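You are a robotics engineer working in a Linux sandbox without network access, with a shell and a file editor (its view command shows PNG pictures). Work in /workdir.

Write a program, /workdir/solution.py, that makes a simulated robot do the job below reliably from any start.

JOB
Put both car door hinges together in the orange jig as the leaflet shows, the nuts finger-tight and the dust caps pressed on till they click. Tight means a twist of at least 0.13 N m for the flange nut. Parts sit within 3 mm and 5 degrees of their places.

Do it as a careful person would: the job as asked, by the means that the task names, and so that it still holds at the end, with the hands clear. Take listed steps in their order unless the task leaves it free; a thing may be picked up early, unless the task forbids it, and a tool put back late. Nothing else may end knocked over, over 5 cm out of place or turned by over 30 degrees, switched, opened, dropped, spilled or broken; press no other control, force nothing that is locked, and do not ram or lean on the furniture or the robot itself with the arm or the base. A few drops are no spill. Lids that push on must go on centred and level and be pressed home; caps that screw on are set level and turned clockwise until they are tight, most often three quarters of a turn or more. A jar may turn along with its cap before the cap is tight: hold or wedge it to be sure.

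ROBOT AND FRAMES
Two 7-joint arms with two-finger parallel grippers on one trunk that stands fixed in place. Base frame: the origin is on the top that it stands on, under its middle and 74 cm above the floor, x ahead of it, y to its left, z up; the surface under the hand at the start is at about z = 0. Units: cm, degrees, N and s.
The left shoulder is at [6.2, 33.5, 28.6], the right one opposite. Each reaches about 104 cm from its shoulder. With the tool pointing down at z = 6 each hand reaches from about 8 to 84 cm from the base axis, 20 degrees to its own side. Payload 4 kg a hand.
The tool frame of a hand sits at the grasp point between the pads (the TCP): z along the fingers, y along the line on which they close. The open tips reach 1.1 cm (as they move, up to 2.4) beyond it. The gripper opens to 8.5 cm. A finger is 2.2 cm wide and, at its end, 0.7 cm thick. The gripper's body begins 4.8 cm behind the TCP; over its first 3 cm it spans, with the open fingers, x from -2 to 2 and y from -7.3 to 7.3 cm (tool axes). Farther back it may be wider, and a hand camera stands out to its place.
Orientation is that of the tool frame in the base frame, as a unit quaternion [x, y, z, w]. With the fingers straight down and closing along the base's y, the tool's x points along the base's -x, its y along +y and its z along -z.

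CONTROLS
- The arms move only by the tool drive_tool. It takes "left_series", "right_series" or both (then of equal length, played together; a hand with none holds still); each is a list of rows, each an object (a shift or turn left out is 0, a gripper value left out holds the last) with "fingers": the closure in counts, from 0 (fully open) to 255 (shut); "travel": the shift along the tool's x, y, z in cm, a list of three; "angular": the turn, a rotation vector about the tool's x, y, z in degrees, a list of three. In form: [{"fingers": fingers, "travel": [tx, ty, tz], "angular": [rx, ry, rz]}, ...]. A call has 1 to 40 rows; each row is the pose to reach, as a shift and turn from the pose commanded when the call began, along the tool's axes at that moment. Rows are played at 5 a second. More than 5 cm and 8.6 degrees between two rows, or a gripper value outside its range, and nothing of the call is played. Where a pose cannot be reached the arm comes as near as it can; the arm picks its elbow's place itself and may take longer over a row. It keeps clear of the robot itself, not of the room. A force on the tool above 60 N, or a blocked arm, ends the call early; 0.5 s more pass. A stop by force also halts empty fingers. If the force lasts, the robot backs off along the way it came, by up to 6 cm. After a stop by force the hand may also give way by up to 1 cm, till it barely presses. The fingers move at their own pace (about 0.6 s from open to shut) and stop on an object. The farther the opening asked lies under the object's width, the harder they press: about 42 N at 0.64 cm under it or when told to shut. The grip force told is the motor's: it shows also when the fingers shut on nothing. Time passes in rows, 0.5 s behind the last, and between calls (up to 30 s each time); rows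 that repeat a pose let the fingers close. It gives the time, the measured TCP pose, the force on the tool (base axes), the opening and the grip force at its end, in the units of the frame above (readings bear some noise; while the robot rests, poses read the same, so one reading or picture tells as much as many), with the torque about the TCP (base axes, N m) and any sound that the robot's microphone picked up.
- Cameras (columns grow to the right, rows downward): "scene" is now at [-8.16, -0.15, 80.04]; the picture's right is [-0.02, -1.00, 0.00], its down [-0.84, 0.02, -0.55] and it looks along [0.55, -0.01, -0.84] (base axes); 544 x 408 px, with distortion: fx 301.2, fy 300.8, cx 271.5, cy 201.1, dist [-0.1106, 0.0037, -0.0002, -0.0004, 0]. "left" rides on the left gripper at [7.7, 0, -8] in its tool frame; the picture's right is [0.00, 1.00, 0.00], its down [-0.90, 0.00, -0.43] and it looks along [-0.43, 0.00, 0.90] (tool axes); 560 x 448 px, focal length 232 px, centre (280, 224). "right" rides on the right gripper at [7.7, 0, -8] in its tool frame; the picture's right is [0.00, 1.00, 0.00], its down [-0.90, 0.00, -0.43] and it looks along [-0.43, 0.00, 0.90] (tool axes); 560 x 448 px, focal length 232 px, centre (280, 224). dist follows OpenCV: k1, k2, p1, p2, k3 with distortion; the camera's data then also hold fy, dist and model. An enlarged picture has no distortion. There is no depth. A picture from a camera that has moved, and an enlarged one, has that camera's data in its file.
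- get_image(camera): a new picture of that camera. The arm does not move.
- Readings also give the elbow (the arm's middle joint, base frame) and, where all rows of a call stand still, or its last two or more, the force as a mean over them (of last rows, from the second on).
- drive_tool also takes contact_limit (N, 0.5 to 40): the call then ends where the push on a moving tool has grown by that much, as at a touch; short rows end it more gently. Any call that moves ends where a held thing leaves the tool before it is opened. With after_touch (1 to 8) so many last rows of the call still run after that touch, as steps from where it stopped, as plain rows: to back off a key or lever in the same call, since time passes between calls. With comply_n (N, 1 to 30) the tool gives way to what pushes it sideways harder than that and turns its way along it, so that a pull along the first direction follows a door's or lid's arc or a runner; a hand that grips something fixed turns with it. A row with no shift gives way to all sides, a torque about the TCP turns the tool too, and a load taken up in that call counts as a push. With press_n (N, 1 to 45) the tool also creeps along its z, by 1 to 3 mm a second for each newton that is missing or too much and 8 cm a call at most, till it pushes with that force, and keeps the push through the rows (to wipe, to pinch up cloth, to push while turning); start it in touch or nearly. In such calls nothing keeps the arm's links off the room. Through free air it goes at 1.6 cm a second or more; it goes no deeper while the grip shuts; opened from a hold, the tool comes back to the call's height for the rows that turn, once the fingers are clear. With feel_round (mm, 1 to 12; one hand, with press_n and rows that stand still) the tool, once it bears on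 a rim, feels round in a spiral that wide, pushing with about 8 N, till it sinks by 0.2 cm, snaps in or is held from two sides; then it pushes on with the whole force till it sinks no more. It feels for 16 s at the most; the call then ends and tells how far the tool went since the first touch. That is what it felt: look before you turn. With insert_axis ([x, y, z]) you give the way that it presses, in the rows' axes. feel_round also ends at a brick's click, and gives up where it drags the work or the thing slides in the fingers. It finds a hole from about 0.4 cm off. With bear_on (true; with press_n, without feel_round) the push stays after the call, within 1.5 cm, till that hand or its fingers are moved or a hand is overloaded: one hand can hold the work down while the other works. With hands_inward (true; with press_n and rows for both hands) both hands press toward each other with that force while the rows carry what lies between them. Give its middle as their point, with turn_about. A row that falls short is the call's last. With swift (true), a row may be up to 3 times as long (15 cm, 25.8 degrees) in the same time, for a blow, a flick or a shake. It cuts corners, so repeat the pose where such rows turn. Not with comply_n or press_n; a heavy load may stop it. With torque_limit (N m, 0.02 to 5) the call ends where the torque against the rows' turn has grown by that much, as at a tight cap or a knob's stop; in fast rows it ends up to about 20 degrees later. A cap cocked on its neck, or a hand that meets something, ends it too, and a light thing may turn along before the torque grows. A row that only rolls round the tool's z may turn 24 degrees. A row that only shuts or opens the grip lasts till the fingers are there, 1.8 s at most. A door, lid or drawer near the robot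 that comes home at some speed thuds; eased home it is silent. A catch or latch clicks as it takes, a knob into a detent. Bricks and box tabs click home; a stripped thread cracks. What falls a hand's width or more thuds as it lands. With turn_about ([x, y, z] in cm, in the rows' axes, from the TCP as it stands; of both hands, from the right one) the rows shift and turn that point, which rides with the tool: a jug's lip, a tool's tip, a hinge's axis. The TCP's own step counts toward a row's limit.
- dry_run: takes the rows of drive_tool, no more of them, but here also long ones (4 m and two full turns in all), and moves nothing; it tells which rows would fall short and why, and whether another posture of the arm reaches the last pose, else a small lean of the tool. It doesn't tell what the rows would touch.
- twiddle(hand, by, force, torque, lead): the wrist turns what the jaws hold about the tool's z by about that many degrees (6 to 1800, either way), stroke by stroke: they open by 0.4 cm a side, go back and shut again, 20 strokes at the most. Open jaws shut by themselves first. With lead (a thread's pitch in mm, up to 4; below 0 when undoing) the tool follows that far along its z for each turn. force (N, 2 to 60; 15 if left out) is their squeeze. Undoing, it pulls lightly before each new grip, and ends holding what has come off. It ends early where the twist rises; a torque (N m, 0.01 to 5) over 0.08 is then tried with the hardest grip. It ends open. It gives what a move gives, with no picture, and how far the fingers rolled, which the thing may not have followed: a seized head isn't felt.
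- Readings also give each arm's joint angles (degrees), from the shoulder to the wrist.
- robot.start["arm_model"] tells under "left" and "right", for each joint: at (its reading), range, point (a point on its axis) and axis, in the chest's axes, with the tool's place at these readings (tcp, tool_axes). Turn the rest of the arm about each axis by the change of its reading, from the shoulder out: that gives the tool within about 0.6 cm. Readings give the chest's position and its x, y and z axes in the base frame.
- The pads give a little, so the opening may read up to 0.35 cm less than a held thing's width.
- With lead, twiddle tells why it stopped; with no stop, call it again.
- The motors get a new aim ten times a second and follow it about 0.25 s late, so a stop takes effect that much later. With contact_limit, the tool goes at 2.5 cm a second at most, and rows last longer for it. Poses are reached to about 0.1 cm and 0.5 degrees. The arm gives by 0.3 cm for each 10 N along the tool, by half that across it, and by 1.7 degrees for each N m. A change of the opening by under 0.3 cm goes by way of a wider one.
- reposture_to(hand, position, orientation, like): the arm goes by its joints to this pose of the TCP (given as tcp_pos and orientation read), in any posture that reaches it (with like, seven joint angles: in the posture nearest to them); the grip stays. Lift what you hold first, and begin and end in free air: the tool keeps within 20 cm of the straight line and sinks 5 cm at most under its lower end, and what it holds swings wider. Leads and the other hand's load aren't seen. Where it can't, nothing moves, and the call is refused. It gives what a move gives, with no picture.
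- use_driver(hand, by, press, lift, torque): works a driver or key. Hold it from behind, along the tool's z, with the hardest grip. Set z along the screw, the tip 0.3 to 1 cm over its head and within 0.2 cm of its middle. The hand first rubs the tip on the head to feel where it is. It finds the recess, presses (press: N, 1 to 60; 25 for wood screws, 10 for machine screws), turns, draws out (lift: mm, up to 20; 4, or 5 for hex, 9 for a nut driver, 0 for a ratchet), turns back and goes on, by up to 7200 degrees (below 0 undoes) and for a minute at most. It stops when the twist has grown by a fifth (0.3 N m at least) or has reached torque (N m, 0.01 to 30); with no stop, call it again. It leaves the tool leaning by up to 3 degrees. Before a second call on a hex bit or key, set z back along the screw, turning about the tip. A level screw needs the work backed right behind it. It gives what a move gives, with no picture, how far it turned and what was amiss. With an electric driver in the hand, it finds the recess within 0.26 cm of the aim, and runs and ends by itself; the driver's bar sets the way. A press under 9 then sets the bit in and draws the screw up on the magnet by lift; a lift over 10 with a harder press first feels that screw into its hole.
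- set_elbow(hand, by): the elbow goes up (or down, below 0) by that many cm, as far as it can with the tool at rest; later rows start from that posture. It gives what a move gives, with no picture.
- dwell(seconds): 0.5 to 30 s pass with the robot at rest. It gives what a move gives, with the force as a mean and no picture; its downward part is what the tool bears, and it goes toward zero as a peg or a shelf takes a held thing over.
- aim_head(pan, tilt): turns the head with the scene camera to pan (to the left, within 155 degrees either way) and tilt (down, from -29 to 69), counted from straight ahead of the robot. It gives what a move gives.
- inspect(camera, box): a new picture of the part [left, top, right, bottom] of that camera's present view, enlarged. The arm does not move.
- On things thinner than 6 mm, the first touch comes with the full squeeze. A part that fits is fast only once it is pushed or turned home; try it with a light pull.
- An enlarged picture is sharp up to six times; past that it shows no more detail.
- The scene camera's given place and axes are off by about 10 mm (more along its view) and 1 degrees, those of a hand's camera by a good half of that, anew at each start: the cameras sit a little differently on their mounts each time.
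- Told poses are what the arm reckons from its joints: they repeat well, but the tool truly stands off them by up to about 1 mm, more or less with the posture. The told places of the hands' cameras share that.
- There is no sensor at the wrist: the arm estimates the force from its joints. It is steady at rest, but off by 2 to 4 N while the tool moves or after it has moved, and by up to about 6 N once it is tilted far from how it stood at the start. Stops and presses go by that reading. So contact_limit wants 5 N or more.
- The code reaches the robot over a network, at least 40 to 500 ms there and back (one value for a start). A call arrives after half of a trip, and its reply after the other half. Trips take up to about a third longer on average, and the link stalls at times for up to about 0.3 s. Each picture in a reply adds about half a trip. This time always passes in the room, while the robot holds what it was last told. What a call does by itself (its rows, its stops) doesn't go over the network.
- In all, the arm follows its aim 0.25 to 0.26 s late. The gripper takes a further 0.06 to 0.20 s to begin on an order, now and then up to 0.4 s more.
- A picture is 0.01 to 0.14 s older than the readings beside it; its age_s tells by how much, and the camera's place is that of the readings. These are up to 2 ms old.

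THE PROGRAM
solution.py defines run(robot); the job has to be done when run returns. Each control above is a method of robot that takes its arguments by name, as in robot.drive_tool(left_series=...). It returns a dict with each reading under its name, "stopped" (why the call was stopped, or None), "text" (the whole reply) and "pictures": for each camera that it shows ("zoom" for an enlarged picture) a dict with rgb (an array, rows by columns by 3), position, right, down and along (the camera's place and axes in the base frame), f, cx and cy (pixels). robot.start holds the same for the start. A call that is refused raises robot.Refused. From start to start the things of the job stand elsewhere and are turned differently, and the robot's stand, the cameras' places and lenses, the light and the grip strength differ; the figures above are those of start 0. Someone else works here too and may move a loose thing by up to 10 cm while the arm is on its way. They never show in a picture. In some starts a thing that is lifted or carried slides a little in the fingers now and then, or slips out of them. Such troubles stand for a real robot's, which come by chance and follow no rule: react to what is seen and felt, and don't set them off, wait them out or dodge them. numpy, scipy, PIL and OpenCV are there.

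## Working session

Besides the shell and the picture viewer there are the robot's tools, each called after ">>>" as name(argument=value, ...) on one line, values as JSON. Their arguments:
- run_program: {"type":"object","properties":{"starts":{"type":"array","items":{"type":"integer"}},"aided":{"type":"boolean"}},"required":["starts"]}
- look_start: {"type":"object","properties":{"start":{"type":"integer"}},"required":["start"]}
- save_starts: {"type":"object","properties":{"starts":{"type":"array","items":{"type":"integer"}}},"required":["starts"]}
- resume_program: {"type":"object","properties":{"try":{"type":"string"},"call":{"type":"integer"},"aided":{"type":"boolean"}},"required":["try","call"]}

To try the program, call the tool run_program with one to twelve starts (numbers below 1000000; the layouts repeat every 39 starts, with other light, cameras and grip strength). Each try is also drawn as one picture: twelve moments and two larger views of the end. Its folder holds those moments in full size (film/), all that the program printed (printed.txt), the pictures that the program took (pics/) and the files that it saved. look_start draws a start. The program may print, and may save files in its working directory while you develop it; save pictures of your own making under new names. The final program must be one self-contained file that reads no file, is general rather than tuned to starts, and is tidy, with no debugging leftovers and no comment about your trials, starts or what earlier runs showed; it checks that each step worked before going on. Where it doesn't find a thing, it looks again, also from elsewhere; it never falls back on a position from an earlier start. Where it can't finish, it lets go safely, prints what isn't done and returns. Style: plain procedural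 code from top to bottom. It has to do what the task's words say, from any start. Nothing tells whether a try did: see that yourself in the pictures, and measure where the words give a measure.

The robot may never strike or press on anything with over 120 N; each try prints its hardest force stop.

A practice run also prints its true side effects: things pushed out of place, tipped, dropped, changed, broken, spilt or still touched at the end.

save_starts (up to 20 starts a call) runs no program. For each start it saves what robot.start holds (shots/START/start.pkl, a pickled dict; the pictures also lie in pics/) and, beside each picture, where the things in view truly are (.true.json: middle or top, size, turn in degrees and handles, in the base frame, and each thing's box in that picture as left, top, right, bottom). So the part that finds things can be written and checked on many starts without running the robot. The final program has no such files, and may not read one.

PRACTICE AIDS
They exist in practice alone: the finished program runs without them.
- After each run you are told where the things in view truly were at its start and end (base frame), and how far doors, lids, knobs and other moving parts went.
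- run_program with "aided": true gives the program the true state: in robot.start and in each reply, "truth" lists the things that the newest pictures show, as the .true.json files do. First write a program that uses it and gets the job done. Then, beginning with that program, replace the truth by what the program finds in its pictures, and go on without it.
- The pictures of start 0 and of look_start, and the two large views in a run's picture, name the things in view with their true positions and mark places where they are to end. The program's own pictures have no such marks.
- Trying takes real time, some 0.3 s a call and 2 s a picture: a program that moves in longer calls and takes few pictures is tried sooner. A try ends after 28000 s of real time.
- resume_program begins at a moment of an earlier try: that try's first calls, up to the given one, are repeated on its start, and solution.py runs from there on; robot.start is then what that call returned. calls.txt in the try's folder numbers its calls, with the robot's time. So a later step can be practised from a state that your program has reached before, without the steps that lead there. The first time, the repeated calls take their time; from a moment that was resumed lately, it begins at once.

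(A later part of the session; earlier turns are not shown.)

```bash
cd /workdir; cat src/i_do.py
```

```text
# ---------------------------------------------------------------- picking up and setting down

def look_again(cell, hand, part):
    """Looks at the surroundings of a part and then closely at it; gives it as it lies now, and whether the hand is still over it.

    A part is studied from several sides if it lies aslant, fits poorly or has been missed by the fingers before."""
    kind, point = part['kind'], middle(part['kind'], part['pose'])
    for span in (60, 18):
        scan(cell, snap(cell, hand, point, span))
    for found in near(loose(cell, kind), point, 15)[:1]:
        moved = norm(middle(kind, found['pose']) - point)
        missed = any(norm(grasp[:3, 3] - point) < 4 for _, grasp in cell['failed'])
        doubtful = 'studied' not in found and (aslant(found['pose']) or aslant(part['pose']) or found.get('share', 0) < 0.46 or missed)
        if found is not part and (moved > 5 or not doubtful):
            return found, moved < 2
        cell['things'], point = without(cell['things'], found), middle(kind, found['pose'])
    cell['lost'][kind] = point
    found = study(cell, kind, point)
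    if found is None:
        raise RuntimeError(f'the {kind} is not where it was')
    return found, False


def pick_up(cell, part, goal=None):
    """Grasps a part after a close look at it, so that it can go to its goal or else to a better place on the table.

    Where a neighbour keeps the fingers from it, that one is grasped instead, to be set aside."""
    up = goal[2, :3] if goal is not None else np.array([0, 0, -1 if part['kind'] == 'bush' and lean(part['pose']) > 90 else 1])
    fresh = False
    for _ in range(10):
        job = (goal is not None and plan_fit(cell, part, goal)) or plan_hop(cell, part, up)
        if job is None:
            point = middle(part['kind'], part['pose'])
            hand = None if fresh else aim_at(cell, point, 20, cell['hands'])
            if hand is None:
                neighbours = near(without(loose(cell), part, *loose(cell, 'board')), point, 9)
                if goal is None or not neighbours:
                    raise RuntimeError(f"there is no way to grasp the {part['kind']}")
                return pick_up(cell, neighbours[0])
        else:
            hand, hover = job['hand'], above(job['grasp'], HOVER)
            cell['failed'].append((hand, job['grasp']))
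            onward = route(hand, shift(z=4) @ job['grasp'], shift(z=5) @ job['place'], load(job), without(cell['things'], part))
            if not onward or not route(hand, parked(hand), hover, load(None), cell['things']):
                continue
            change = inv(tool(cell, hand)) @ hover
            if fresh and norm(change[:3, 3]) < 3 and lean(change) < 22 and norm(rotvec(change)) < 50:
                if in_reach(cell, hand, [hover, job['grasp'], *onward, job['place']]):
                    break
                continue
            travel(cell, hand, hover, gap=8.5)
            cell['failed'].pop()
        part, fresh = look_again(cell, hand, part)
    else:
        raise RuntimeError(f"no grasp of the {part['kind']} held up to a second look")
    move(cell, hand, [hover, above(job['grasp'], 4.5)], gap=job['gap'], rest=3)
    if lower(cell, hand, job['grasp']) > 0.2:
        raise RuntimeError(f"the fingers met something above the {part['kind']}")
    gap = grip(cell, hand, 0)
    if not job['width'] - 0.5 < gap < job['width'] + 0.2 or gap < 0.3:
        grip(cell, hand, job['gap'])
        raise RuntimeError(f"the fingers closed to {gap} cm on the {part['kind']}")
    cell['failed'].pop()
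    cell['things'], cell['held'] = without(cell['things'], part), job
    job['shut'], job['first hold'] = gap, job['hold']
    move(cell, hand, [shift(z=4) @ tool(cell, hand)], step=2, rest=0)
    return job


def still_held(cell):
    job = cell['held']
    return job is not None and reading(cell, job['hand'], 'finger_gap') > max(0.25, 0.6 * job['shut'])


def check_held(cell):
    if not still_held(cell):
        raise RuntimeError(f"the {cell['held']['part']['kind']} has left the fingers")


def let_go(cell):
    """Opens the fingers a little and draws the hand back."""
    job, cell['held'] = cell['held'], None
    grip(cell, job['hand'], job['gap'])
    glide(cell, job['hand'], [tool(cell, job['hand']) @ shift(z=-4)], step=2, rest=0)


def set_down(cell, place):
    """Sets the held part on the table at this pose of the tool, and notes how it should come to rest."""
    job = cell['held']
    travel(cell, job['hand'], shift(z=5) @ place)
    if lower(cell, job['hand'], place, 6) > 1.2:
        cell['unexplained'].append(place[:3, 3] * [1, 1, 0])
        raise RuntimeError('something is in the way on the table')
    check_held(cell)
    kind, pose, job['on table'] = job['part']['kind'], place @ job['hold'], True
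    if kind in ROUND:
        job['gap'] = 3.6
    let_go(cell)
    if kind == 'bush' or pose[2, 2] > 0.4 or (kind in ROUND and pose[2, 2] < -0.4):
        pose = levelled(kind, pose, pose[2, 2] < 0.4)
    cell['things'].append(dict(kind=kind, pose=shift(z=-carry(pose, FORMS[kind]['hull'])[:, 2].min()) @ pose))


def recover(cell):
    """Leaves the working hand empty and in free air; a part that it still holds goes back on the table."""
    hand, job = cell['working'], cell['held']
    if hand is None:
        return
    spot = carry(tool(cell, hand), (0, 0, 2)) * [1, 1, 0]
    if tool(cell, hand)[2, 3] < 13:
        rise(cell, hand, min(6, 13 - tool(cell, hand)[2, 3]), step=1.5)
    for _ in range(3):
        if still_held(cell):
            kind, pose = job['part']['kind'], job['part']['pose']
            goals = resting_places(cell, hand, kind, [shift(*-pose[:3, 3]) @ pose], pose[2, :3])
            place = best_place(cell, job, goals, cell['things'])[1]
            try:
                set_down(cell, shift(z=0.1) @ job['grasp'] if place is None else place)
            except RuntimeError:
                spot = carry(tool(cell, hand), (0, 0, 2)) * [1, 1, 0]
                rise(cell, hand, 5, step=1.5)
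    if cell['held']:
        cell['lost'][job['part']['kind']], cell['held'] = spot, None
        grip(cell, hand, job['gap'])


# ---------------------------------------------------------------- seeing the parts in the fingers and on the hinges

def sight_held(cell, view):
    """Measures how the part sits in the fingers. They centre it, so what it seems to lie to one side corrects the camera."""
    job = cell['held']
    hand, form = job['hand'], FORMS[job['part']['kind']]
    pinch = tool(cell, hand) @ shift(z=fingertip(job['width']) - 0.5)
    start = inv(pinch) @ tool(cell, hand) @ job['first hold']
    fingers = shape(gripper(reading(cell, hand, 'finger_gap') + 0.1)[1:], 9)
    fits = []
    for slide in (0.02, 0.22, 0.45, 0.7):
        for tilts in ((0,), (-16, -11, -6, 6, 11, 16)):
            first = inv(pinch) @ hunt(view, form, [pinch @ shift(z=slide) @ turn(y=tilt) @ start for tilt in tilts], 0.5, 0.025)[0][1]
            seen = view | dict(covers=[(fingers, tool(cell, hand) @ shift(y=(first @ inv(start))[1, 3]), 0.08)])
            six = settle(lambda six: [(seen, form, pinch @ nudge(six) @ first, ())], (0.05, 0.05, 0.01, 0.2, 0.5, 0.5), (0.04, 0.03, 0.02))
            moved = nudge(six) @ first @ inv(start)
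            share = support(seen, form, pinch @ moved @ start)[0]
            fits.append((share - 0.35 * slide - 0.3 * abs(moved[0, 3]) - 0.012 * lean(moved), len(fits), share, moved))
    _, _, share, moved = max(fits)
    if share > 0.33 and abs(moved[1, 3]) < 0.35:
        job['hold'] = inv(tool(cell, hand)) @ pinch @ shift(y=-moved[1, 3]) @ moved @ start
        cell['trim'][hand] = cell['trim'][hand] @ shift(-moved[1, 3])
        view['pose'] = view['pose'] @ shift(-moved[1, 3])


def sight_pin(cell, view, side, blind):
    """Measures where the pin of a hinge stands, though this (shape, pose, margin) may hide some of it; its parts go along."""
    if not fitted(cell, side):
        return
    body = fitted(cell, side)[0]
    others = screens(without(cell['things'], body), body['pose'][:3, 3]) + [blind]
    poses = [refit([view], FORMS['body'], shift(x, y) @ body['pose'], (0.1, 0.1, 0, 0, 0, 1), (0.08, 0.04, 0.03), others)
             for x in (0, -0.15, 0.15) for y in (0, -0.15, 0.15)]
    pose = max(poses, key=lambda pose: support(view, FORMS['body'], pose, others)[0])
    finer = refit([view], FORMS['tip'], pose, (0.08, 0.08, 0, 0, 0, 0), (0.06, 0.03, 0.02), others)
    share, count = support(view, FORMS['tip'], finer, others)
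    pose = finer if share > 0.5 and count > 35 else pose
    for thing in fitted(cell, side)[1:]:
        thing['pose'] = shift(*pose[:3, 3] - body['pose'][:3, 3]) @ thing['pose']
    body['pose'] = pose


def sight_fitted(cell, view, kind, goal):
    """The pose of a part that sits at its goal on a hinge or is stuck above it, or None if the view shows none there."""
    form, centre = FORMS[kind], middle(kind, goal)
    others = screens(cell['things'], centre)
    seated = [goal @ turn(z=spin) for spin in (range(0, 60, 10) if kind == 'nut' else (0,))]
    tilts = [np.eye(4)] + [turn(*carry(turn(z=way), (tilt, 0, 0))) for tilt in (10, 22) for way in range(0, 360, 45)]
    highest = 1.7 if kind == 'body' else 7.0 - carry(goal, form['hull'])[:, 2].min()
    stuck = [shift(*centre + (0, 0, height)) @ tilt @ shift(*-centre) @ pose
             for height in np.arange(0.3, highest, 0.35) for tilt in tilts for pose in seated[::2]]
    best = 0.52 if kind == 'cap' else 0.38, None
    for poses, reach, handicap in ((seated, 0.3, 0), (stuck, 0.5, 0.12)):
        for _, pose in hunt(view, form, poses, reach, 0.03)[:4] if best[0] < 0.6 else []:
            pose = refit([view], form, pose, (0.08, 0.08, 0.06, 1, 1, 2), (0.08, 0.04, 0.03), others)
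            if colour_odds(cell, view, kind, pose):
                best = max(best, (support(view, form, pose, others)[0] - handicap, pose), key=lambda pair: pair[0])
    return best[1]


# ---------------------------------------------------------------- fitting parts

def aligned(cell, goal):
    """The tool pose that puts the held part at its goal; a round part keeps its heading."""
    job = cell['held']
    now = tool(cell, job['hand'])
    part = now @ job['hold']
    spin = rotvec(goal @ inv(part))
    if job['part']['kind'] in ROUND:
        spin = np.degrees(np.cross(part[:3, 2], goal[:3, 2]))
    spin[:2] *= norm(spin[:2]) > 2
    return shift(*goal[:3, 3]) @ turn(*spin) @ shift(*-part[:3, 3]) @ now


def feel(cell, hand, target, slack):
    """Feels round for the way in with the held part, and tells whether the tool then gets down to the target."""
    command(cell, 'drive_tool', **{hand + '_series': [{}] * 3}, press_n=9, feel_round=4)
    above = tool(cell, hand)[2, 3] - target[2, 3]
    return above <= slack or lower(cell, hand, shift(z=-0.15 - above) @ tool(cell, hand)) - 0.15 <= slack


def probe(cell, hand, target, slack):
    """Like feel, but lifts the part from place to place, since rubbing would cock a cap."""
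    for aside in ((-0.12, 0), (0.12, 0), (0, -0.12), (0, 0.12)):
        place = target @ shift(*aside)
        move(cell, hand, [shift(z=0.9) @ place], step=0.5)
        if lower(cell, hand, shift(z=-0.15) @ place) - 0.15 <= slack:
            return True
    return False


def insert(cell, side, place):
    """Lines the held part up by sight over its place on a hinge, and lowers it there, feeling for the way in if need be.

    A nut goes as far as the start of the thread, a cap as far as its catch."""
    job = cell['held']
    hand, kind = job['hand'], job['part']['kind']
    start = shift(z=dict(nut=0.8, cap=0.28).get(kind, 0)) @ place
    height = (5.8 if kind == 'body' else 9.0) - carry(place, FORMS[kind]['hull'])[:, 2].min()
    hover = shift(z=height - 0.25 * (place[2, 2] < 0)) @ job['place']
    for attempt in range(3):
        travel(cell, hand, hover)
        check_held(cell)
        view = snap(cell, hand, middle(kind, tool(cell, hand) @ job['hold']) - (0, 0, 2), 9 if kind in ROUND else 14)
        sight_held(cell, view)
        sight_pin(cell, view, side, (FORMS[kind], tool(cell, hand) @ job['hold'], 0.1))
        target = aligned(cell, seat(cell, side, start))
        for drop in (0.6, 1.2):
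            move(cell, hand, [shift(z=hover[2, 3] - drop - target[2, 3]) @ target], rest=0)
        slack = dict(nut=0.2, cap=0.1 + 0.08 * attempt).get(kind, 0.45)
        found = lower(cell, hand, shift(z=-0.15) @ target) - 0.15 <= slack
        check_held(cell)
        found = found or (probe if kind == 'cap' else feel)(cell, hand, target, slack)
        check_held(cell)
        if found:
            return
        rise(cell, hand, hover[2, 3] - tool(cell, hand)[2, 3], step=1.5)
    raise RuntimeError(f'the {kind} does not go in')


def tighten(cell, hand):
    """Turns the nut between the fingers clockwise, and tells whether it has become tight."""
    for _ in range(4):
        stop = command(cell, 'twiddle', hand=hand, by=1800, force=15, torque=0.2, lead=PITCH)['stopped']
        if stop:
            return 'twist' in stop
    return False


def unscrew(cell, hand):
    """Turns the nut between the fingers back until it has come off."""
    for _ in range(4):
        command(cell, 'twiddle', hand=hand, by=-1800, force=30, lead=-PITCH)
        if reading(cell, hand, 'finger_gap') < 2.15:
            return
    let_go(cell)
    raise RuntimeError('the nut does not come off')


def press(cell, hand, force):
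    command(cell, 'drive_tool', **{hand + '_series': [{}] * 10}, press_n=force)


def fit(cell, side, place):
    """Puts the held part on a hinge, tightens a nut, presses a cap home, and lets go."""
    job = cell['held']
    cell['clicked'], cell['lost'][job['part']['kind']] = False, seat(cell, side, place)[:3, 3]
    insert(cell, side, place)
    if job['part']['kind'] == 'nut':
        job['tight'] = tighten(cell, job['hand'])
    if job['part']['kind'] == 'cap':
        press(cell, job['hand'], 18)
    let_go(cell)


def take_hold(cell, job, pose):
    """Grasps the part of a job once more, where it sits on the hinge below the hand."""
    hand, kind = job['hand'], job['part']['kind']
    grasp = shift(*middle(kind, pose) - middle(kind, job['place'] @ job['hold'])) @ job['place']
    move(cell, hand, [shift(z=4.5) @ grasp], gap=job['gap'] + 0.3, rest=4)
    if lower(cell, hand, grasp) > 0.4:
        raise RuntimeError(f'the fingers met something above the {kind}')
    if grip(cell, hand, 0) < 0.6 * job['shut']:
        grip(cell, hand, job['gap'])
        raise RuntimeError(f'the fingers missed the {kind}')
    cell['held'] = job


def press_cap(cell, job, pose):
    """Presses on the top of a cap with the shut fingertips."""
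    touch = job['place'].copy()
    touch[:3, 3] = carry(pose, (0, 0, 1.65)) + (0, 0, fingertip(0))
    move(cell, job['hand'], [shift(z=2.5) @ touch], gap=0, rest=4)
    lower(cell, job['hand'], touch)
    press(cell, job['hand'], 30)
    rise(cell, job['hand'], 4, step=2)


def confirm(cell, job, side, place):
    """Looks at the hinge that a part was brought to, and tells whether that is home and fast.

    A nut that is still loose is turned on, a cap pressed on, and a part that is stuck goes back to the table."""
    hand, kind = job['hand'], job['part']['kind']
    for attempt in range(4):
        travel(cell, hand, shift(z=HOVER) @ job['place'], gap=8.5)
        view = snap(cell, hand, middle(kind, seat(cell, side, place)), 14)
        sight_pin(cell, view, side, (FORMS[kind], seat(cell, side, place), 0.1))
        goal = seat(cell, side, place)
        pose = goal if kind == 'cap' and cell['clicked'] else sight_fitted(cell, view, kind, goal)
        if pose is None:
            return False
        off, fast = inv(goal) @ pose, dict(nut=job.get('tight'), cap=cell['clicked']).get(kind, True)
        if fast and norm(off[:3, 3]) < 0.35 and lean(off) < 5:
            cell['things'].append(dict(kind=kind, pose=goal @ shift(*off[:2, 3]) @ turn(z=heading(off)), side=side))
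            return True
        if kind == 'cap' and attempt == 0:
            press_cap(cell, job, pose)
            continue
        take_hold(cell, job, pose)
        if kind == 'nut' and not fast and lean(off) < 8 and attempt < 2:
            job['tight'] = tighten(cell, hand)
            let_go(cell)
            continue
        if kind == 'nut':
            unscrew(cell, hand)
        recover(cell)
        return False
    raise RuntimeError(f'the {kind} does not get home')


# ---------------------------------------------------------------- the job

def in_the_way(cell):
    """A loose part that lies where the hinges will stand, or where they would keep the fingers from it."""
    ghosts = [dict(kind=kinds[side > 0], pose=seat(cell, side, place)) for _, kinds, place in STEPS for side in (-1, 1)]
    for part in loose(cell):
        if part['kind'] != 'board' and (np.abs(carry(inv(cell['jig']['pose']), middle(part['kind'], part['pose']))[:2] - (0, 2.9)) < (14, 7)).all():
            hull = carry(part['pose'], FORMS[part['kind']]['hull'])
            touches = any((hull @ planes[:, :3].T + planes[:, 3]).max(1).min() < 0.2 for _, _, planes in columns(ghosts))
            if (touches and hull[:, 2].max() > 2.1) or not plan(cell, part, (part['pose'][None], np.zeros(1)), ghosts=ghosts):
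                return part
    return None


def fetch(cell, kind, goal, tidy):
    """Gets a part of this kind into a hand in a grasp that suits its goal, by way of the table where it needs another one.

    With tidy, parts that are in the way of the hinges are set aside first."""
    for _ in range(10):
        if missing(cell, kind):
            search(cell, [kind], cell['lost'].get(kind, goal[:3, 3]), 12 if kind in cell['lost'] else 45)
        if not loose(cell, kind) and not any(study(cell, kind, carry(cell['jig']['pose'], (x, 3, 0))) for x in (-7, 7, 0)):
            raise RuntimeError(f'no {kind} was found')
        part = min(loose(cell, kind), key=lambda part: norm(part['pose'][:3, 3] - goal[:3, 3]) - 100 * part['pose'][2, 2] * goal[2, 2])
        blocking = in_the_way(cell) if tidy else None
        job = pick_up(cell, part, goal) if blocking is None or blocking is part else pick_up(cell, blocking)
        if 'direct' in job:
            return job
        set_down(cell, job['place'])
    raise RuntimeError(f'the {kind} does not come to stand the right way up')


def install(cell, kind, side, place):
    """Gets a part of this kind home on one hinge, trying anew after a mishap."""
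    job = None
    for attempt in range(12):
        try:
            if job and 'on table' not in job and confirm(cell, job, side, place):
                return
            job = None
            job = fetch(cell, kind, seat(cell, side, place), attempt % 4 < 2)
            fit(cell, side, place)
        except (RuntimeError, cell['robot'].Refused) as mishap:
            print(f'Trying anew: {mishap}.')
            recover(cell)
    raise RuntimeError(f'the {kind} could not be fitted')


def run(robot):
    cell = new_cell(robot)
    left_to_do = [(name, kind, side, place) for name, kinds, place in STEPS for side, kind in zip((-1, 1), kinds)]
    try:
        for view in set_up(cell):
            scan(cell, view)
        search(cell, STOCK, cell['jig']['pose'][:3, 3], 45)
        while left_to_do:
            install(cell, *left_to_do[0][1:])
            left_to_do.pop(0)
        print('Both hinges are together.')
    except (RuntimeError, robot.Refused) as mishap:
        print(f'Stopped: {mishap}. Not done:', ', '.join(f"{'left' if side < 0 else 'right'} {name}" for name, _, side, _ in left_to_do))
        recover(cell)
    if cell['working']:
        park(cell, cell['working'])
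```

```bash
cd /workdir; cat src/g_scan.py
```

```text
# ---------------------------------------------------------------- finding the loose parts

ROUND = ('bush', 'nut', 'cap')
LEAVES = ('body', 'blue', 'yellow')
STOCK = dict(board=2, body=2, blue=1, yellow=1, bush=4, nut=2, cap=2)
SHARP = 0.06


def loose(cell, kind=None):
    return [thing for thing in cell['things'] if thing['kind'] in STOCK and 'side' not in thing and kind in (None, thing['kind'])]


def missing(cell, kind):
    return sum(thing['kind'] == kind for thing in cell['things']) < STOCK[kind]


def middle(kind, pose):
    corners = FORMS[kind]['hull']
    return carry(pose, (corners.min(0) + corners.max(0)) / 2)


def levelled(kind, pose, over):
    """The pose with the same middle and heading that stands upright or, with over, on its head."""
    return shift(*middle(kind, pose)) @ turn(z=heading(pose)) @ turn(x=180 * over) @ shift(*-middle(kind, np.eye(4)))


def near(things, point, reach):
    """Those of the things whose middles are within reach of the point, the nearest first."""
    ranked = sorted((norm(middle(thing['kind'], thing['pose']) - point), k) for k, thing in enumerate(things))
    return [things[k] for distance, k in ranked if distance < reach]


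def screens(things, point):
    """The things that may hide something at this point, as outline wants them."""
    return [(FORMS[thing['kind']], thing['pose'], -0.02) for thing in things
            if norm(thing['pose'][:2, 3] - point[:2]) < dict(jig=20, leaflet=45, board=9, wall=0, post=0, base=0).get(thing['kind'], 10)]


def lay(view, kind, pose, things):
    """Slides a thing along the line of sight to where it rests on the table, a board or the jig."""
    centre = middle(kind, pose)
    corners = (carry(pose, FORMS[kind]['hull'])[::3] - centre) * [0.75, 0.75, 1]
    blocks = [planes for _, _, planes in columns([thing for thing in things if thing['kind'] in ('jig', 'board')]) if len(planes) < 20]
    for level in (0, 0.77, 1.02, 2.216, 3.52):
        place = on_level(view, project(view, centre), level - corners[:, 2].min())
        if all(((corners + place) @ planes[:, :3].T + planes[:, 3]).max(1).min() > -0.15 for planes in blocks):
            break
    return shift(*place - centre) @ pose


def trim_solid(corners, heights):
    """The corners of the part of a convex solid where the heights of its corners are positive."""
    keep = heights > 0
    shares = (heights[keep, None] / (heights[keep, None] - heights[~keep]))[..., None]
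    return np.r_[corners[keep], (corners[keep, None] * (1 - shares) + corners[~keep] * shares).reshape(-1, 3)]


def silhouettes(view, step, shapes, level):
    """Where in the picture, thinned by step, the parts above this level of some (shape, pose, margin in cm) show."""
    mask = np.zeros(view['warmth'][::step, ::step].shape, np.uint8)
    for form, pose, margin in shapes:
        for corners in form['corners']:
            corners = carry(pose, corners)
            local = carry(inv(view['pose']), trim_solid(corners, corners[:, 2] - level))
            local = trim_solid(local, local[:, 2] - 1)
            if len(local):
                rim = cv2.convexHull(np.round(pixels(view, local) / step).astype(np.int32))
                cv2.fillConvexPoly(mask, rim, 1)
                cv2.polylines(mask, [rim], True, 1, int(np.clip(2 * margin * view['f'] / local[:, 2].max() / step, 1, 99)))
    return mask > 0


def overlooked(view, points):
    """Tells which points are near enough, and seen steeply enough, to make out what lies there."""
    sights = view['pose'][:3, 3] - points
    return norm(sights) < np.minimum(75, sights[..., 2] / 0.47)


def strays(cell, view):
    """Marks in the view where the table, a board or the jig should show, and where something else does.

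    Gives the patches of the latter as (area, points at table height), the largest first."""
    step = max(2, int(0.15 / grain(view, shift(*on_level(view, view['centre'], 0)))))
    uv = np.stack(np.meshgrid(*(np.arange(0, size, step) for size in view['rgb'].shape[1::-1])), -1)
    colour = np.log(cv2.GaussianBlur(view['rgb'].astype(np.float32), (0, 0), step * 0.6)[::step, ::step] + 4)
    jig = cell['jig']['pose']
    surfaces = [(jig, 0, cell['table'] + [[4.5], [-4.5]], None), (jig, 1.03, [(-11.8, -1.7), (11.8, 7.5)], 9)]
    surfaces += [(jig, 2.22, [(x - 3.7, 1.85), (x + 3.7, 4.8)], 0.35) for x in (-4.96, 4.96)]
    surfaces += [(board['pose'], 0.78, [(-4.7, -4.8), (4.7, 5.0)], 0.3) for board in loose(cell, 'board')]
    blinds = [(FORMS[thing['kind']], thing['pose'], 1.5 if thing['kind'] in BERTH else 0.25) for thing in cell['things'] if thing['kind'] != 'wall']
    blinds += [(form, pose, swell + 0.25) for form, pose, swell in view['covers']]
    bare, odd = np.zeros((2, *colour.shape[:2]), bool)
    for frame, level, (low, high), shading in surfaces:
        points = on_level(view, uv, level)
        local = carry(inv(frame), points)[..., :2]
        free = ((local > low) & (local < high)).all(-1) & overlooked(view, points)
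        if level == 1.03:
            free &= (np.abs(local) > (4.8, 0.8)).any(-1) & (norm(np.abs(local) - (6.157, 0)) > 0.9)
        if free.any():
            free &= ~silhouettes(view, step, blinds, level)
        if shading is None:
            odd |= free & (np.abs(colour[..., 0] - colour[..., 2] - cell['tone'][view['hand']][0] - 0.05) > 0.17)
        elif free.any():
            change = colour - np.median(colour[free], axis=0)
            odd |= free & ((np.ptp(change, axis=-1) > 0.3) | (np.abs(change[..., 1]) > shading))
        bare |= free
    view['marks'] = step, bare, odd
    labels, count = ndimage.label(ndimage.binary_closing(ndimage.binary_opening(odd, np.ones((2, 2))), iterations=2))
    patches = [on_level(view, uv[labels == k + 1], 0) for k in range(count)]
    areas = [len(patch) * (step * grain(view, shift(*patch.mean(0)))) ** 2 for patch in patches]
    return sorted([(area, patch) for area, patch in zip(areas, patches) if area > 0.35], key=lambda pair: -pair[0])


def fill(view, kind, pose):
    """How much of a thing's silhouette is marked as odd, less how much of its close surroundings is."""
    step, bare, odd = view['marks']
    inner = silhouettes(view, step, [(FORMS[kind], pose, 0)], -1)
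    away = ndimage.distance_transform_edt(~inner) * step * grain(view, pose)
    inside, around = bare & inner, bare & (away > 0.25) & (away < 0.7)
    return (odd & inside).sum() / max(inside.sum(), 0.25 * inner.sum(), 1) - (odd & around).sum() / max(around.sum(), 1)


def vacated(view, thing, share=0.35):
    """Tells whether more than this share of a thing's silhouette is marked as bare."""
    step, bare, odd = view['marks']
    return (bare & ~odd)[silhouettes(view, step, [(FORMS[thing['kind']], thing['pose'], 0)], -1)].mean() > share


def colour_odds(cell, view, kind, pose):
    """How well the colour suits a kind: bushes are warmer than the table and the other parts cooler; caps are dark and nuts bright.

    A board is the likelier the more of its pegs show a bush."""
    if kind == 'board':
        rings = project(view, carry(pose, [[(u, v, 2.1) for u, v in circle(0.9, x, y)] for x, y in PEGS]))
        return 1 + 0.5 * (np.median(sample(view['warmth'], rings), axis=1) > cell['tone'][view['hand']][0] + 0.1).sum()
    inner = project(view, carry(pose, np.concatenate([0.8 * corners + 0.2 * corners.mean(0) for corners in FORMS[kind]['corners']])))
    warmth = np.median(sample(view['warmth'], inner)) - cell['tone'][view['hand']][0]
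    dark = np.percentile(sample(view['smooth'], inner)[..., 1], 80) < np.median(view['smooth'][::8, ::8, 1])
    suits = warmth > 0.1 if kind == 'bush' else warmth < -0.05
    return suits * (0.35 if kind == ('nut' if dark else 'cap') else 1.0)


def candidate(cell, view, kind, pose, doubt, odds=1.0, expected=False):
    """Fits a resting thing that may be doubt cm off; gives it with the evidence for it, which is 0 if it is not there."""
    form, fine, others = FORMS[kind], grain(view, pose), screens(cell['things'], pose[:3, 3])
    rock = 8 * aslant(pose)
    spread = doubt, doubt, 0, rock, rock, dict(nut=10, bush=0, cap=0).get(kind, 5) + rock
    pose = refit([view], form, pose, spread, np.geomspace(max(doubt / 2, fine), 0.7 * fine, 3), others)
    if rock:
        pose = refit([view], form, lay(view, kind, pose, cell['things']), np.divide(spread, 3), (fine, 0.7 * fine), others)
    share, count = support(view, form, pose, others)
    full = 1.0 if expected else fill(view, kind, pose)
    odds *= (share > (0.48 if kind == 'cap' else 0.38) and full > 0.35) * colour_odds(cell, view, kind, pose)
    return dict(kind=kind, pose=pose, share=share, evidence=odds * full * (share - 0.25) * count * form['step'])


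def followed(cell, view, thing):
    """A part that has been studied, as this view finds it; without evidence if it no longer fits."""
    form, others = FORMS[thing['kind']], screens(cell['things'], thing['pose'][:3, 3])
    pose = refit([view], form, thing['pose'], (0.06, 0.06, 0, 0, 0, 0), (0.1, 0.05, 0.03), others)
    return thing | dict(pose=pose, evidence=support(view, form, pose, others)[0] - 0.72 * thing['share'])


def quarter_turns(cell, view, pose):
    """Fits a board in each of the four ways in which its nearly square plate covers the same place."""
    return [candidate(cell, view, 'board', pose @ turn(z=angle), 0.4, 1 if angle else 1.05) for angle in range(0, 360, 90)]


def candidates(cell, view, kind, spot, reach, usual):
    """The best fits of a thing of this kind near a spot on the table, standing level or else (a round part) aslant."""
    level = (0, 180) if kind in ROUND and grain(view, shift(*spot)) < SHARP else (0,)
    ranked = []
    for tilt in level if usual else (22, 45, 68, 90, 112, 135, 158):
        yaws = range(0, 360, 30) if kind in ROUND else range(0, 360, 10)
        if kind in ROUND and usual:
            yaws = (0, 15, 30, 45) if kind == 'nut' and tilt == 0 else (0,)
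        centred = turn(x=tilt) @ shift(*-middle(kind, np.eye(4)))
        place = shift(*on_level(view, project(view, spot), -carry(centred, FORMS[kind]['hull'])[:, 2].min()))
        spins = (0, 20, 40) if kind == 'nut' and not usual else (0,)
        poses = [place @ turn(z=yaw) @ centred @ turn(z=spin) for yaw in yaws for spin in spins]
        ranked += hunt(view, FORMS[kind], poses, reach, 0.08 if kind in ROUND else 0.2)[:2]
    poses = [pose for _, pose in sorted(ranked, key=lambda pair: -pair[0])[:5]]
    if kind == 'board':
        return [fit for pose in poses for fit in quarter_turns(cell, view, pose)]
    return [candidate(cell, view, kind, lay(view, kind, pose, cell['things']), 0.3) for pose in poses]


def shown(cell, view, points, margin=3):
    """Tells which points lie in the picture and behind neither the robot, the leaflet nor a fitted part."""
    seen = within(view, project(view, points), margin) & overlooked(view, points * [1, 1, 0])
    tall = [(FORMS[thing['kind']], thing['pose'], 0.3) for thing in cell['things'] if thing['kind'] == 'leaflet' or 'side' in thing]
    for form, place, swell in view['covers'] + tall:
        seen &= ~hidden(form, carry(inv(place), points), carry(inv(place), view['pose'][:3, 3]), swell)
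    return seen


def in_sight(cell, view, kind, pose):
    corners = np.concatenate([corners[::max(1, len(corners) // 8)] for corners in FORMS[kind]['corners']])
    return shown(cell, view, carry(pose, corners)).mean() > 0.8


def clash(fit, thing):
    """Tells whether a fit takes the place of a part or cuts into it."""
    apart = norm(middle(fit['kind'], fit['pose']) - middle(thing['kind'], thing['pose']))
    if thing['kind'] not in ROUND + LEAVES or fit['kind'] == 'board' or apart > 8:
        return fit['kind'] == thing['kind'] and apart < 8
    points = carry(inv(thing['pose']) @ fit['pose'], FORMS[fit['kind']]['points'])
    depth = np.min([(points @ planes[:, :3].T + planes[:, 3]).max(1) for planes in FORMS[thing['kind']]['solids']], axis=0)
    return apart < 1.7 or (depth < -0.15).mean() > 0.03


def admit(cell, view, fits):
    """Adds the best of the fits to the known things, unless it would take another thing's place."""
    fits = [fit for fit in fits if fit['evidence'] > 0 and in_sight(cell, view, fit['kind'], fit['pose'])
            and not any(clash(fit, thing) for thing in cell['things'])]
    cell['things'] += sorted(fits, key=lambda fit: fit['evidence'])[-1:]
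    return bool(fits)


def without(things, *gone):
    return [thing for thing in things if not any(thing is other for other in gone)]


def scan(cell, view):
    """Brings the known things up to date with a view, and the list of spots where something unknown shows.

    A thing that is not made out again stays on the list until its place is seen bare or taken."""
    stale = [thing for thing in loose(cell) if in_sight(cell, view, thing['kind'], thing['pose'])]
    cell['things'] = without(cell['things'], *stale)
    strays(cell, view)
    for thing in stale:
        kind, pose = thing['kind'], thing['pose']
        if 'studied' in thing:
            admit(cell, view, [followed(cell, view, thing)])
        elif kind not in ROUND:
            fits = quarter_turns(cell, view, pose) if kind == 'board' else [candidate(cell, view, kind, pose, 0.4, 1, not vacated(view, thing, 0.7))]
            admit(cell, view, [fit for fit in fits if fit['share'] > 0.48])
    unexplained = []
    while True:
        patches = strays(cell, view)
        pegs = [board['pose'] @ shift(x, y, 2.065) @ turn(x=over) for board in loose(cell, 'board') for (x, y), over in zip(PEGS, (0, 180))]
        found = False
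        for peg in pegs:
            if all(norm(bush['pose'][:2, 3] - peg[:2, 3]) > 1 for bush in loose(cell, 'bush')) and in_sight(cell, view, 'bush', peg):
                ways = ((0, 1), (180, 0.7 * (grain(view, peg) < SHARP)))
                found |= admit(cell, view, [candidate(cell, view, 'bush', peg @ turn(x=over) @ shift(z=-0.515), 0.2, odds, True) for over, odds in ways])
        for area, patch in [] if found else patches:
            if all(norm(patch.mean(0) - spot) > 0.7 for spot, _ in unexplained):
                if explain(cell, view, area, patch):
                    break
                unexplained.append((patch.mean(0), area))
        else:
            if not found:
                break
    for thing in stale:
        if missing(cell, thing['kind']) and not any(clash(thing, other) for other in cell['things']):
            if vacated(view, thing):
                cell['lost'][thing['kind']] = thing['pose'][:3, 3]
            else:
                cell['things'].append(thing)
    cell['unexplained'] = [spot for spot in cell['unexplained'] if not in_sight(cell, view, 'cap', shift(*spot))]
    cell['unexplained'] += [spot for spot, area in unexplained if area > 1.5]


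def explain(cell, view, area, patch):
    """Tries the kinds of things on a patch, the large ones first, and tells whether one was found."""
    spot, size = (patch.min(0) + patch.max(0)) / 2, norm(np.ptp(patch, axis=0)) / 2
    for kinds, least, reach in ((('board',), 45, size - 5), (LEAVES, 6, size - 1), (ROUND, 0, size - 1)):
        if area > least:
            fits = [fit for kind in kinds for fit in candidates(cell, view, kind, spot, np.clip(reach, 1.7, 12), True)]
            sure = any(fit['evidence'] > 0 and fit['share'] > 0.68 for fit in fits)
            if kinds is ROUND and not sure and 1.5 < area < 50 and grain(view, shift(*spot)) < SHARP:
                fits += [fit for kind in kinds if missing(cell, kind)
                         for fit in candidates(cell, view, kind, spot, np.clip(reach, 1.2, 4), False)]
            for fit in fits:
                fit['evidence'] *= 0.75 if aslant(fit['pose']) else 1 if lean(fit['pose']) < 90 else 0.9
            if admit(cell, view, [fit for fit in fits if fit['share'] > 0.5 or missing(cell, fit['kind'])]):
                return True
    return False


def lattice(reach, height, step):
    return np.stack(np.meshgrid(*(np.arange(-most, most + 0.01, step) for most in (reach, reach, height))), -1).reshape(-1, 3)


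def tumbled(cell, views, kind, spot):
    """The best fit to several views of a part that may lie anyhow, on the table or on other things, near a spot."""
    form, others, centre = FORMS[kind], screens(cell['things'], spot), np.array([*spot[:2], 3.3])
    for view in views:
        strays(cell, view)
        view['known'] = [(carry(pose, points), normals) for other, pose, _ in others for points, normals in [outline(view, other, pose)]]
    coarse = 0.12 if kind in ROUND else 0.3
    spins = dict(bush=[0], cap=[0], nut=[0, 20, 40]).get(kind, range(0, 360, 15))
    poses = [shift(*centre) @ turn(z=137.5 * k) @ turn(y=np.degrees(np.arccos(1 - (k + 0.5) / 60))) @ turn(z=spin) @ shift(*-middle(kind, np.eye(4)))
             for k in range(120) for spin in spins]
    ranked = hunt_in_space(views, form, poses, centre, lattice(4.5, 3, coarse), coarse)
    for count, angle, fine in ((50, 8, coarse / 1.5), (16, 5, coarse / 2.1), (8, 2.5, coarse / 3)):
        starts = [(middle(kind, pose), pose) for _, pose in ranked[:count]]
        ranked = sorted((hunt_in_space(views, form, [shift(*at) @ turn(*rock) @ shift(*-at) @ pose for rock in lattice(angle, angle, angle)],
                                       at, lattice(4 * fine, 4 * fine, fine), fine)[0] for at, pose in starts), key=lambda pair: -pair[0])
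    fits = []
    for _, pose in ranked[:6]:
        pose = refit(views, form, pose, (0.3, 0.3, 0.3, 5, 5, 5), (coarse / 2, coarse / 4, 0.045, 0.03), others)
        if not 6 < lean(pose) < 174:
            pose = refit(views, form, levelled(kind, pose, lean(pose) > 90), (0.1, 0.1, 0.1, 0, 0, 2), (0.045, 0.03), others)
        share, full, odds = np.mean([(support(view, form, pose, others)[0], fill(view, kind, pose), colour_odds(cell, view, kind, pose))
                                     for view in views], axis=0)
        if not any(clash(dict(kind=kind, pose=pose), thing) for thing in cell['things']):
            fits.append(dict(kind=kind, pose=pose, share=share, evidence=share + 0.2 * full + 0.2 * odds - 0.72, studied=True))
    return max(fits, key=lambda fit: fit['evidence'], default=dict(evidence=0))


def study(cell, kind, spot):
    """Looks closely at a spot from three sides; gives the part of this kind that is found there, or None."""
    cell['things'] = without(cell['things'], *(thing for thing in near(loose(cell), spot, 6) if thing.get('share', 1) < 0.5 and 'studied' not in thing))
    point, views = np.array([*spot[:2], 2]), []
    for _ in range(3):
        hand = aim_at(cell, point, 22, cell['hands'], shun=[view['pose'][:3, 3] for view in views])
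        if hand:
            views.append(snap(cell, hand, point, 24))
    fit = tumbled(cell, views, kind, spot) if len(views) > 1 else dict(evidence=0)
    if fit['evidence'] <= 0:
        return None
    cell['things'].append(fit)
    cell['unexplained'] = [other for other in cell['unexplained'] if norm(other - middle(kind, fit['pose'])) > 6]
    return fit


def search(cell, kinds, centre, spread):
    """Looks over the table, first within about spread cm of the centre, until all things of these kinds are known."""
    grid = np.stack(np.meshgrid(*(np.arange(low + 4, high - 4, 3.0) for low, high in cell['table'].T), 0), -1).reshape(-1, 3)
    spots = carry(cell['jig']['pose'], grid)
    tall = [thing for thing in cell['things'] if thing['kind'] in BERTH]
    for _, _, planes in columns(tall):
        spots = spots[(spots @ planes[:, :3].T + planes[:, 3]).max(1) > 0]
    spots = spots[np.min([norm(spots - shoulder(hand)) for hand in cell['hands']], axis=0) < 100]
    doubt = np.exp(-(norm(spots - centre) / spread) ** 2) + 0.03 * np.exp(-(norm(spots - cell['jig']['pose'][:3, 3]) / 45) ** 2)
    fields = np.exp(-(norm(spots[:, None] - spots) / 17) ** 4)
    eyes, tried = [], []
    for _ in range(18):
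        if not any(missing(cell, kind) for kind in kinds):
            return
        here = tool(cell, cell['working'] or cell['hands'][0])[:3, 3]
        worth = fields @ doubt / (1 + norm(spots - here) / 100)
        odd = [spot for spot in cell['unexplained'] if all(norm(spot - other) > 3 for other in tried)]
        if odd and worth.max() < 12:
            point, distance, span = min(odd, key=lambda spot: norm(spot - centre)), 22, 26
            tried.append(point)
        else:
            point, distance, span = spots[worth.argmax()], 45, 60
            doubt *= 1 - 0.4 * fields[worth.argmax()]
        hand = aim_at(cell, point, distance, cell['hands'], shun=eyes)
        if hand:
            view = snap(cell, hand, point, span)
            scan(cell, view)
            eyes.append(view['pose'][:3, 3])
            doubt[shown(cell, view, spots, 30)] *= 0.1
            if distance < 30 and len(kinds) == 1 and missing(cell, *kinds) and any(norm(spot - point) < 5 for spot in cell['unexplained']):
                study(cell, *kinds, point)
```

```bash
cd /workdir; cat src/a_base.py src/b_forms.py
```

```text
from functools import lru_cache

import cv2
import numpy as np
from scipy import ndimage
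from scipy.optimize import least_squares
from scipy.spatial import ConvexHull
from scipy.spatial.transform import Rotation


# ---------------------------------------------------------------- poses (4 x 4 matrices; cm and degrees)

def shift(x=0.0, y=0.0, z=0.0):
    pose = np.eye(4)
    pose[:3, 3] = x, y, z
    return pose


def turn(x=0.0, y=0.0, z=0.0):
    pose = np.eye(4)
    pose[:3, :3] = cv2.Rodrigues(np.radians([float(x), float(y), float(z)]))[0]
    return pose


def nudge(six):
    return shift(*six[:3]) @ turn(*six[3:])


def inv(pose):
    back = np.eye(4)
    back[:3, :3] = pose[:3, :3].T
    back[:3, 3] = -pose[:3, :3].T @ pose[:3, 3]
    return back


def carry(pose, points):
    return np.asarray(points, float) @ pose[:3, :3].T + pose[:3, 3]


def rotvec(pose):
    return Rotation.from_matrix(pose[:3, :3]).as_rotvec(degrees=True)


def heading(pose):
    return np.degrees(np.arctan2(pose[1, 0], pose[0, 0]))


def lean(pose):
    return np.degrees(np.arccos(np.clip(pose[2, 2], -1, 1)))


def aslant(pose):
    return 1 < lean(pose) < 179


def wrap(angle, period=360.0):
    return (angle + period / 2) % period - period / 2


def norm(vector):
    return np.linalg.norm(vector, axis=-1)


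# ---------------------------------------------------------------- shapes: convex solids and lines on them

def solid(points):
    """A convex solid as its face planes and its edges (two ends and the two face normals)."""
    points = np.asarray(points, float)
    hull = ConvexHull(points)
    edges = []
    for i, others in enumerate(hull.neighbors):
        for j in others[others > i]:
            if hull.equations[i, :3] @ hull.equations[j, :3] < 0.9999:
                a, b = np.intersect1d(hull.simplices[i], hull.simplices[j])
                edges.append([points[a], points[b], hull.equations[i, :3], hull.equations[j, :3]])
    return np.unique(hull.equations.round(4), axis=0), np.array(edges)


def line_loop(points, normal):
    """A closed line on a surface that faces along normal: a marking or the rim of a hole."""
    points = np.asarray(points, float)
    return None, np.array([[a, b, normal, normal] for a, b in zip(points, np.roll(points, -1, axis=0))], float)


def circle(radius, x=0.0, y=0.0, sides=24):
    angles = np.arange(sides) * 2 * np.pi / sides
    return [(x + radius * np.cos(a), y + radius * np.sin(a)) for a in angles]


def ring(radius, z, x=0.0, y=0.0, up=1):
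    return line_loop([(u, v, z) for u, v in circle(radius, x, y)], (0, 0, up))


def prism(outline, z0, z1):
    return solid([(x, y, z) for x, y in outline for z in (z0, z1)])


def box(x0, x1, y0, y1, z0, z1):
    return prism([(x0, y0), (x1, y0), (x1, y1), (x0, y1)], z0, z1)


def lathe(*profile, x=0.0, y=0.0):
    return solid([(u, v, z) for radius, z in profile for u, v in circle(radius, x, y)])


def shape(pieces, step=0.15):
    """Joins pieces into a shape with points sampled along all of its edges."""
    rows = []
    for planes, edges in pieces:
        for a, b, n1, n2 in edges:
            count = max(1, int(round(norm(b - a) / step)))
            crisp = planes is None or n1 @ n2 < 0.8
            rows += [[*(a + (b - a) * (k + 0.5) / count), *((b - a) / norm(b - a)), *n1, *n2, crisp] for k in range(count)]
    rows = np.array(rows)
    corners = [np.unique(edges[:, :2].reshape(-1, 3), axis=0) for planes, edges in pieces if planes is not None]
    return dict(points=rows[:, :3], along=rows[:, 3:6], n1=rows[:, 6:9], n2=rows[:, 9:12], crisp=rows[:, 12] > 0, step=step,
                solids=[planes for planes, _ in pieces if planes is not None], corners=corners, hull=np.concatenate(corners),
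                balls=np.array([[*points.mean(0), norm(points - points.mean(0)).max()] for points in corners]))


def hidden(form, points, eye, swell=-0.02):
    """Tells which of the points the shape hides from the eye, all in the shape's frame."""
    blocked = np.zeros(len(points), bool)
    sights, centres = points - eye, form['balls'][:, :3] - eye
    along = np.clip(sights @ centres.T / norm(sights)[:, None], 0, norm(sights)[:, None])
    passed = norm(centres) ** 2 - 2 * along * (sights @ centres.T) / norm(sights)[:, None] + along ** 2
    for k in np.flatnonzero((passed < (form['balls'][:, 3] + 2 * abs(swell)) ** 2).any(0)):
        planes = form['solids'][k]
        depth = swell - planes[:, :3] @ points.T - planes[:, 3:]
        rate = -planes[:, :3] @ sights.T
        at = depth / np.where(np.abs(rate) < 1e-9, 1e-9, rate)
        enter = np.where(rate <= -1e-9, at, 0).max(0)
        leave = np.where(rate > -1e-9, at, 1).min(0)
        blocked |= np.maximum(enter, 0) < np.minimum(leave, 1)
    return blocked


# ---------------------------------------------------------------- the things of the job

def body_leaf():
    """Origin: the foot of the pin. The plate stands on the +y side."""
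    plate = solid([(s * x, y, z) for s in (-1, 1) for y in (2.18, 2.76)
                   for x, z in ((3.0, 0), (3.16, 0.16), (3.16, 3.48), (3.0, 3.64))])
    lug = prism([p for p in circle(1.44) if p[1] < 0.01] + [(-1.67, 2.18), (1.67, 2.18)], 0, 1.05)
    holes = [line_loop([(x + u, y, 2.445 + v) for u, v in circle(0.44)], (0, facing, 0))
             for x in (-2.09, 2.09) for y, facing in ((2.18, -1), (2.76, 1))]
    return shape([plate, lug, lathe((0.59, 1.05), (0.59, 3.2)), lathe((0.49, 3.2), (0.49, 4.31), (0.4, 4.43)), *holes])


def door_leaf(side):
    """Origin: the foot of the bore. The plate stands on the given side in x."""
    plate = solid([(side * x, y, z) for x in (3.77, 4.37) for y, z in
                   ((-4.39, 0), (-4.55, 0.16), (-4.55, 3.88), (-4.39, 4.04), (0.61, 0), (0.77, 0.16), (0.77, 3.88), (0.61, 4.04))])
    arm = prism(circle(1.446) + [(side * 3.77, -2.38), (side * 3.77, -0.255)], 0, 1.47)
    holes = [line_loop([(side * x, y + u, 2.5 + v) for u, v in circle(0.45)], (side * facing, 0, 0))
             for y in (-3.52, -0.23) for x, facing in ((3.77, -1), (4.37, 1))]
    return shape([plate, arm, ring(0.896, 1.47), ring(0.896, 0, up=-1), ring(0.55, 1.49, side * 2.576, -0.794), *holes])


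def jig_plate():
    """Origin: on the table between the two dots. x runs from LEFT to RIGHT, y toward the nests."""
    label = line_loop([(-4.577, -0.652, 1.06), (4.577, -0.652, 1.06), (4.577, 0.652, 1.06), (-4.577, 0.652, 1.06)], (0, 0, 1))
    pieces = [box(-12.05, 12.05, -1.93, 7.715, 0, 1.02), label]
    blocks = ((1.01, 8.92, 1.6, 6.925, 1.02, 2.216), (1.045, 1.58, 4.83, 6.89, 2.216, 3.52), (8.24, 8.89, 4.83, 6.89, 2.216, 3.52),
              (1.78, 2.886, 4.83, 5.34, 2.216, 3.52), (7.05, 8.16, 4.83, 5.34, 2.216, 3.52), (1.78, 8.16, 6.39, 6.89, 2.216, 3.52),
              (7.98, 10.13, -1.27, 1.49, 1.02, 2.21), (8.0, 8.506, -1.2, 0.5, 2.21, 4.6), (9.585, 10.08, -1.2, 0.5, 2.21, 4.6),
              (8.71, 9.39, -1.2, 1.49, 2.21, 3.58))
    for side in (-1, 1):
        pieces += [box(side * x0, side * x1, *rest) for x0, x1, *rest in blocks]
        pieces += [ring(0.7, 1.06, side * 6.157)] + [lathe((0.6, 1.02), (0.6, 1.11), (0.42, 1.5), x=side * 11.145, y=y) for y in (2.384, 6.564)]
    return shape(pieces, 0.25)


def peg_board():
    """Of the pegs only the tops count as edges, since bushes may hide the rest."""
    plate = box(-4.95, 4.95, -5.07, 5.25, 0, 0.77)
    whole = shape([plate] + [lathe((r, z0), (r, z1), x=x, y=y) for x, y in PEGS for r, z0, z1 in ((0.85, 0.77, 1.55), (0.55, 1.55, 2.1))])
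    return shape([plate] + [ring(0.55, 2.1, x, y) for x, y in PEGS], 0.3) | {key: whole[key] for key in ('solids', 'corners', 'hull', 'balls')}


def gripper(gap):
    """The open gripper in its tool frame, as boxes."""
    tip, inner = fingertip(gap), gap / 2
    pieces = [box(2.8, 9.0, -1.9, 1.9, -12, -7.2), box(-3.9, 3.9, -4.3, 4.3, -15, -7.5)]
    for s in (-1, 1):
        pieces += [box(-1.1, 1.1, s * inner, s * (inner + 0.7), tip - 3.8, tip),
                   box(-1.1, 1.1, s * (inner + 0.7), s * (inner + 1.35), tip - 3.8, tip - 0.7),
                   solid([(x, s * y, z) for x in (-1.9, 1.9) for y, z in
                          ((inner + 0.4, tip - 3.3), (inner + 1.5, tip - 3.0), (inner + 3.6, tip - 4.7), (7.3, -7), (7.3, -9), (0.5, -9))])]
    return pieces


def fingertip(gap):
    """How far the fingertips reach beyond the TCP at this opening."""
    return np.sqrt(32.66 - (gap / 2 - 0.58) ** 2) - 3.315


PEGS = ((-2.72, -2.67), (2.72, -2.67))
FORMS = dict(
    body=body_leaf(), blue=door_leaf(-1), yellow=door_leaf(1), jig=jig_plate(), board=peg_board(),
    bush=shape([lathe((1.13, 0), (1.2, 0.07), (1.2, 0.33), (1.13, 0.4)), lathe((0.8, 0.4), (0.8, 0.97), (0.74, 1.03)),
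                ring(0.68, 1.03), ring(0.68, 0, up=-1)], 0.1),
    nut=shape([lathe((1.0, 0), (1.04, 0.04), (1.04, 0.17), (1.0, 0.21)), prism(circle(0.98, sides=6), 0.21, 1.02),
               ring(0.526, 1.02), ring(0.526, 0, up=-1)], 0.1),
    cap=shape([lathe((1.245, 0), (1.245, 1.28), (1.1, 1.48), (0.8, 1.58), (0.3, 1.65)), ring(1.07, 0, up=-1)], 0.1),
    tip=shape([lathe((0.49, 3.9), (0.49, 4.31), (0.4, 4.43))], 0.05),
    leaflet=shape([solid([(x, y, z) for x in (-21, 21) for y, z in ((-9.3, 0), (-9.1, 0), (5.3, 26.5), (5.5, 26.4))]),
                   box(-21, 21, -9.1, 9.7, 0, 0.2)], 0.8),
    post=shape([lathe((4.9, 0), (4.9, 9)), box(-9.5, 8.3, -2.5, 2.5, 9, 12.3),
                solid([(u, v, z) for x, z in ((-6, 12), (-10, 72)) for u, v in circle(3, x, sides=8)])], 2),
    wall=shape([box(-150, 150, 0, 40, 0, 150)], 99),
    base=shape([lathe((4.9, 0), (5.6, 24), (5.6, 34))], 2))
```

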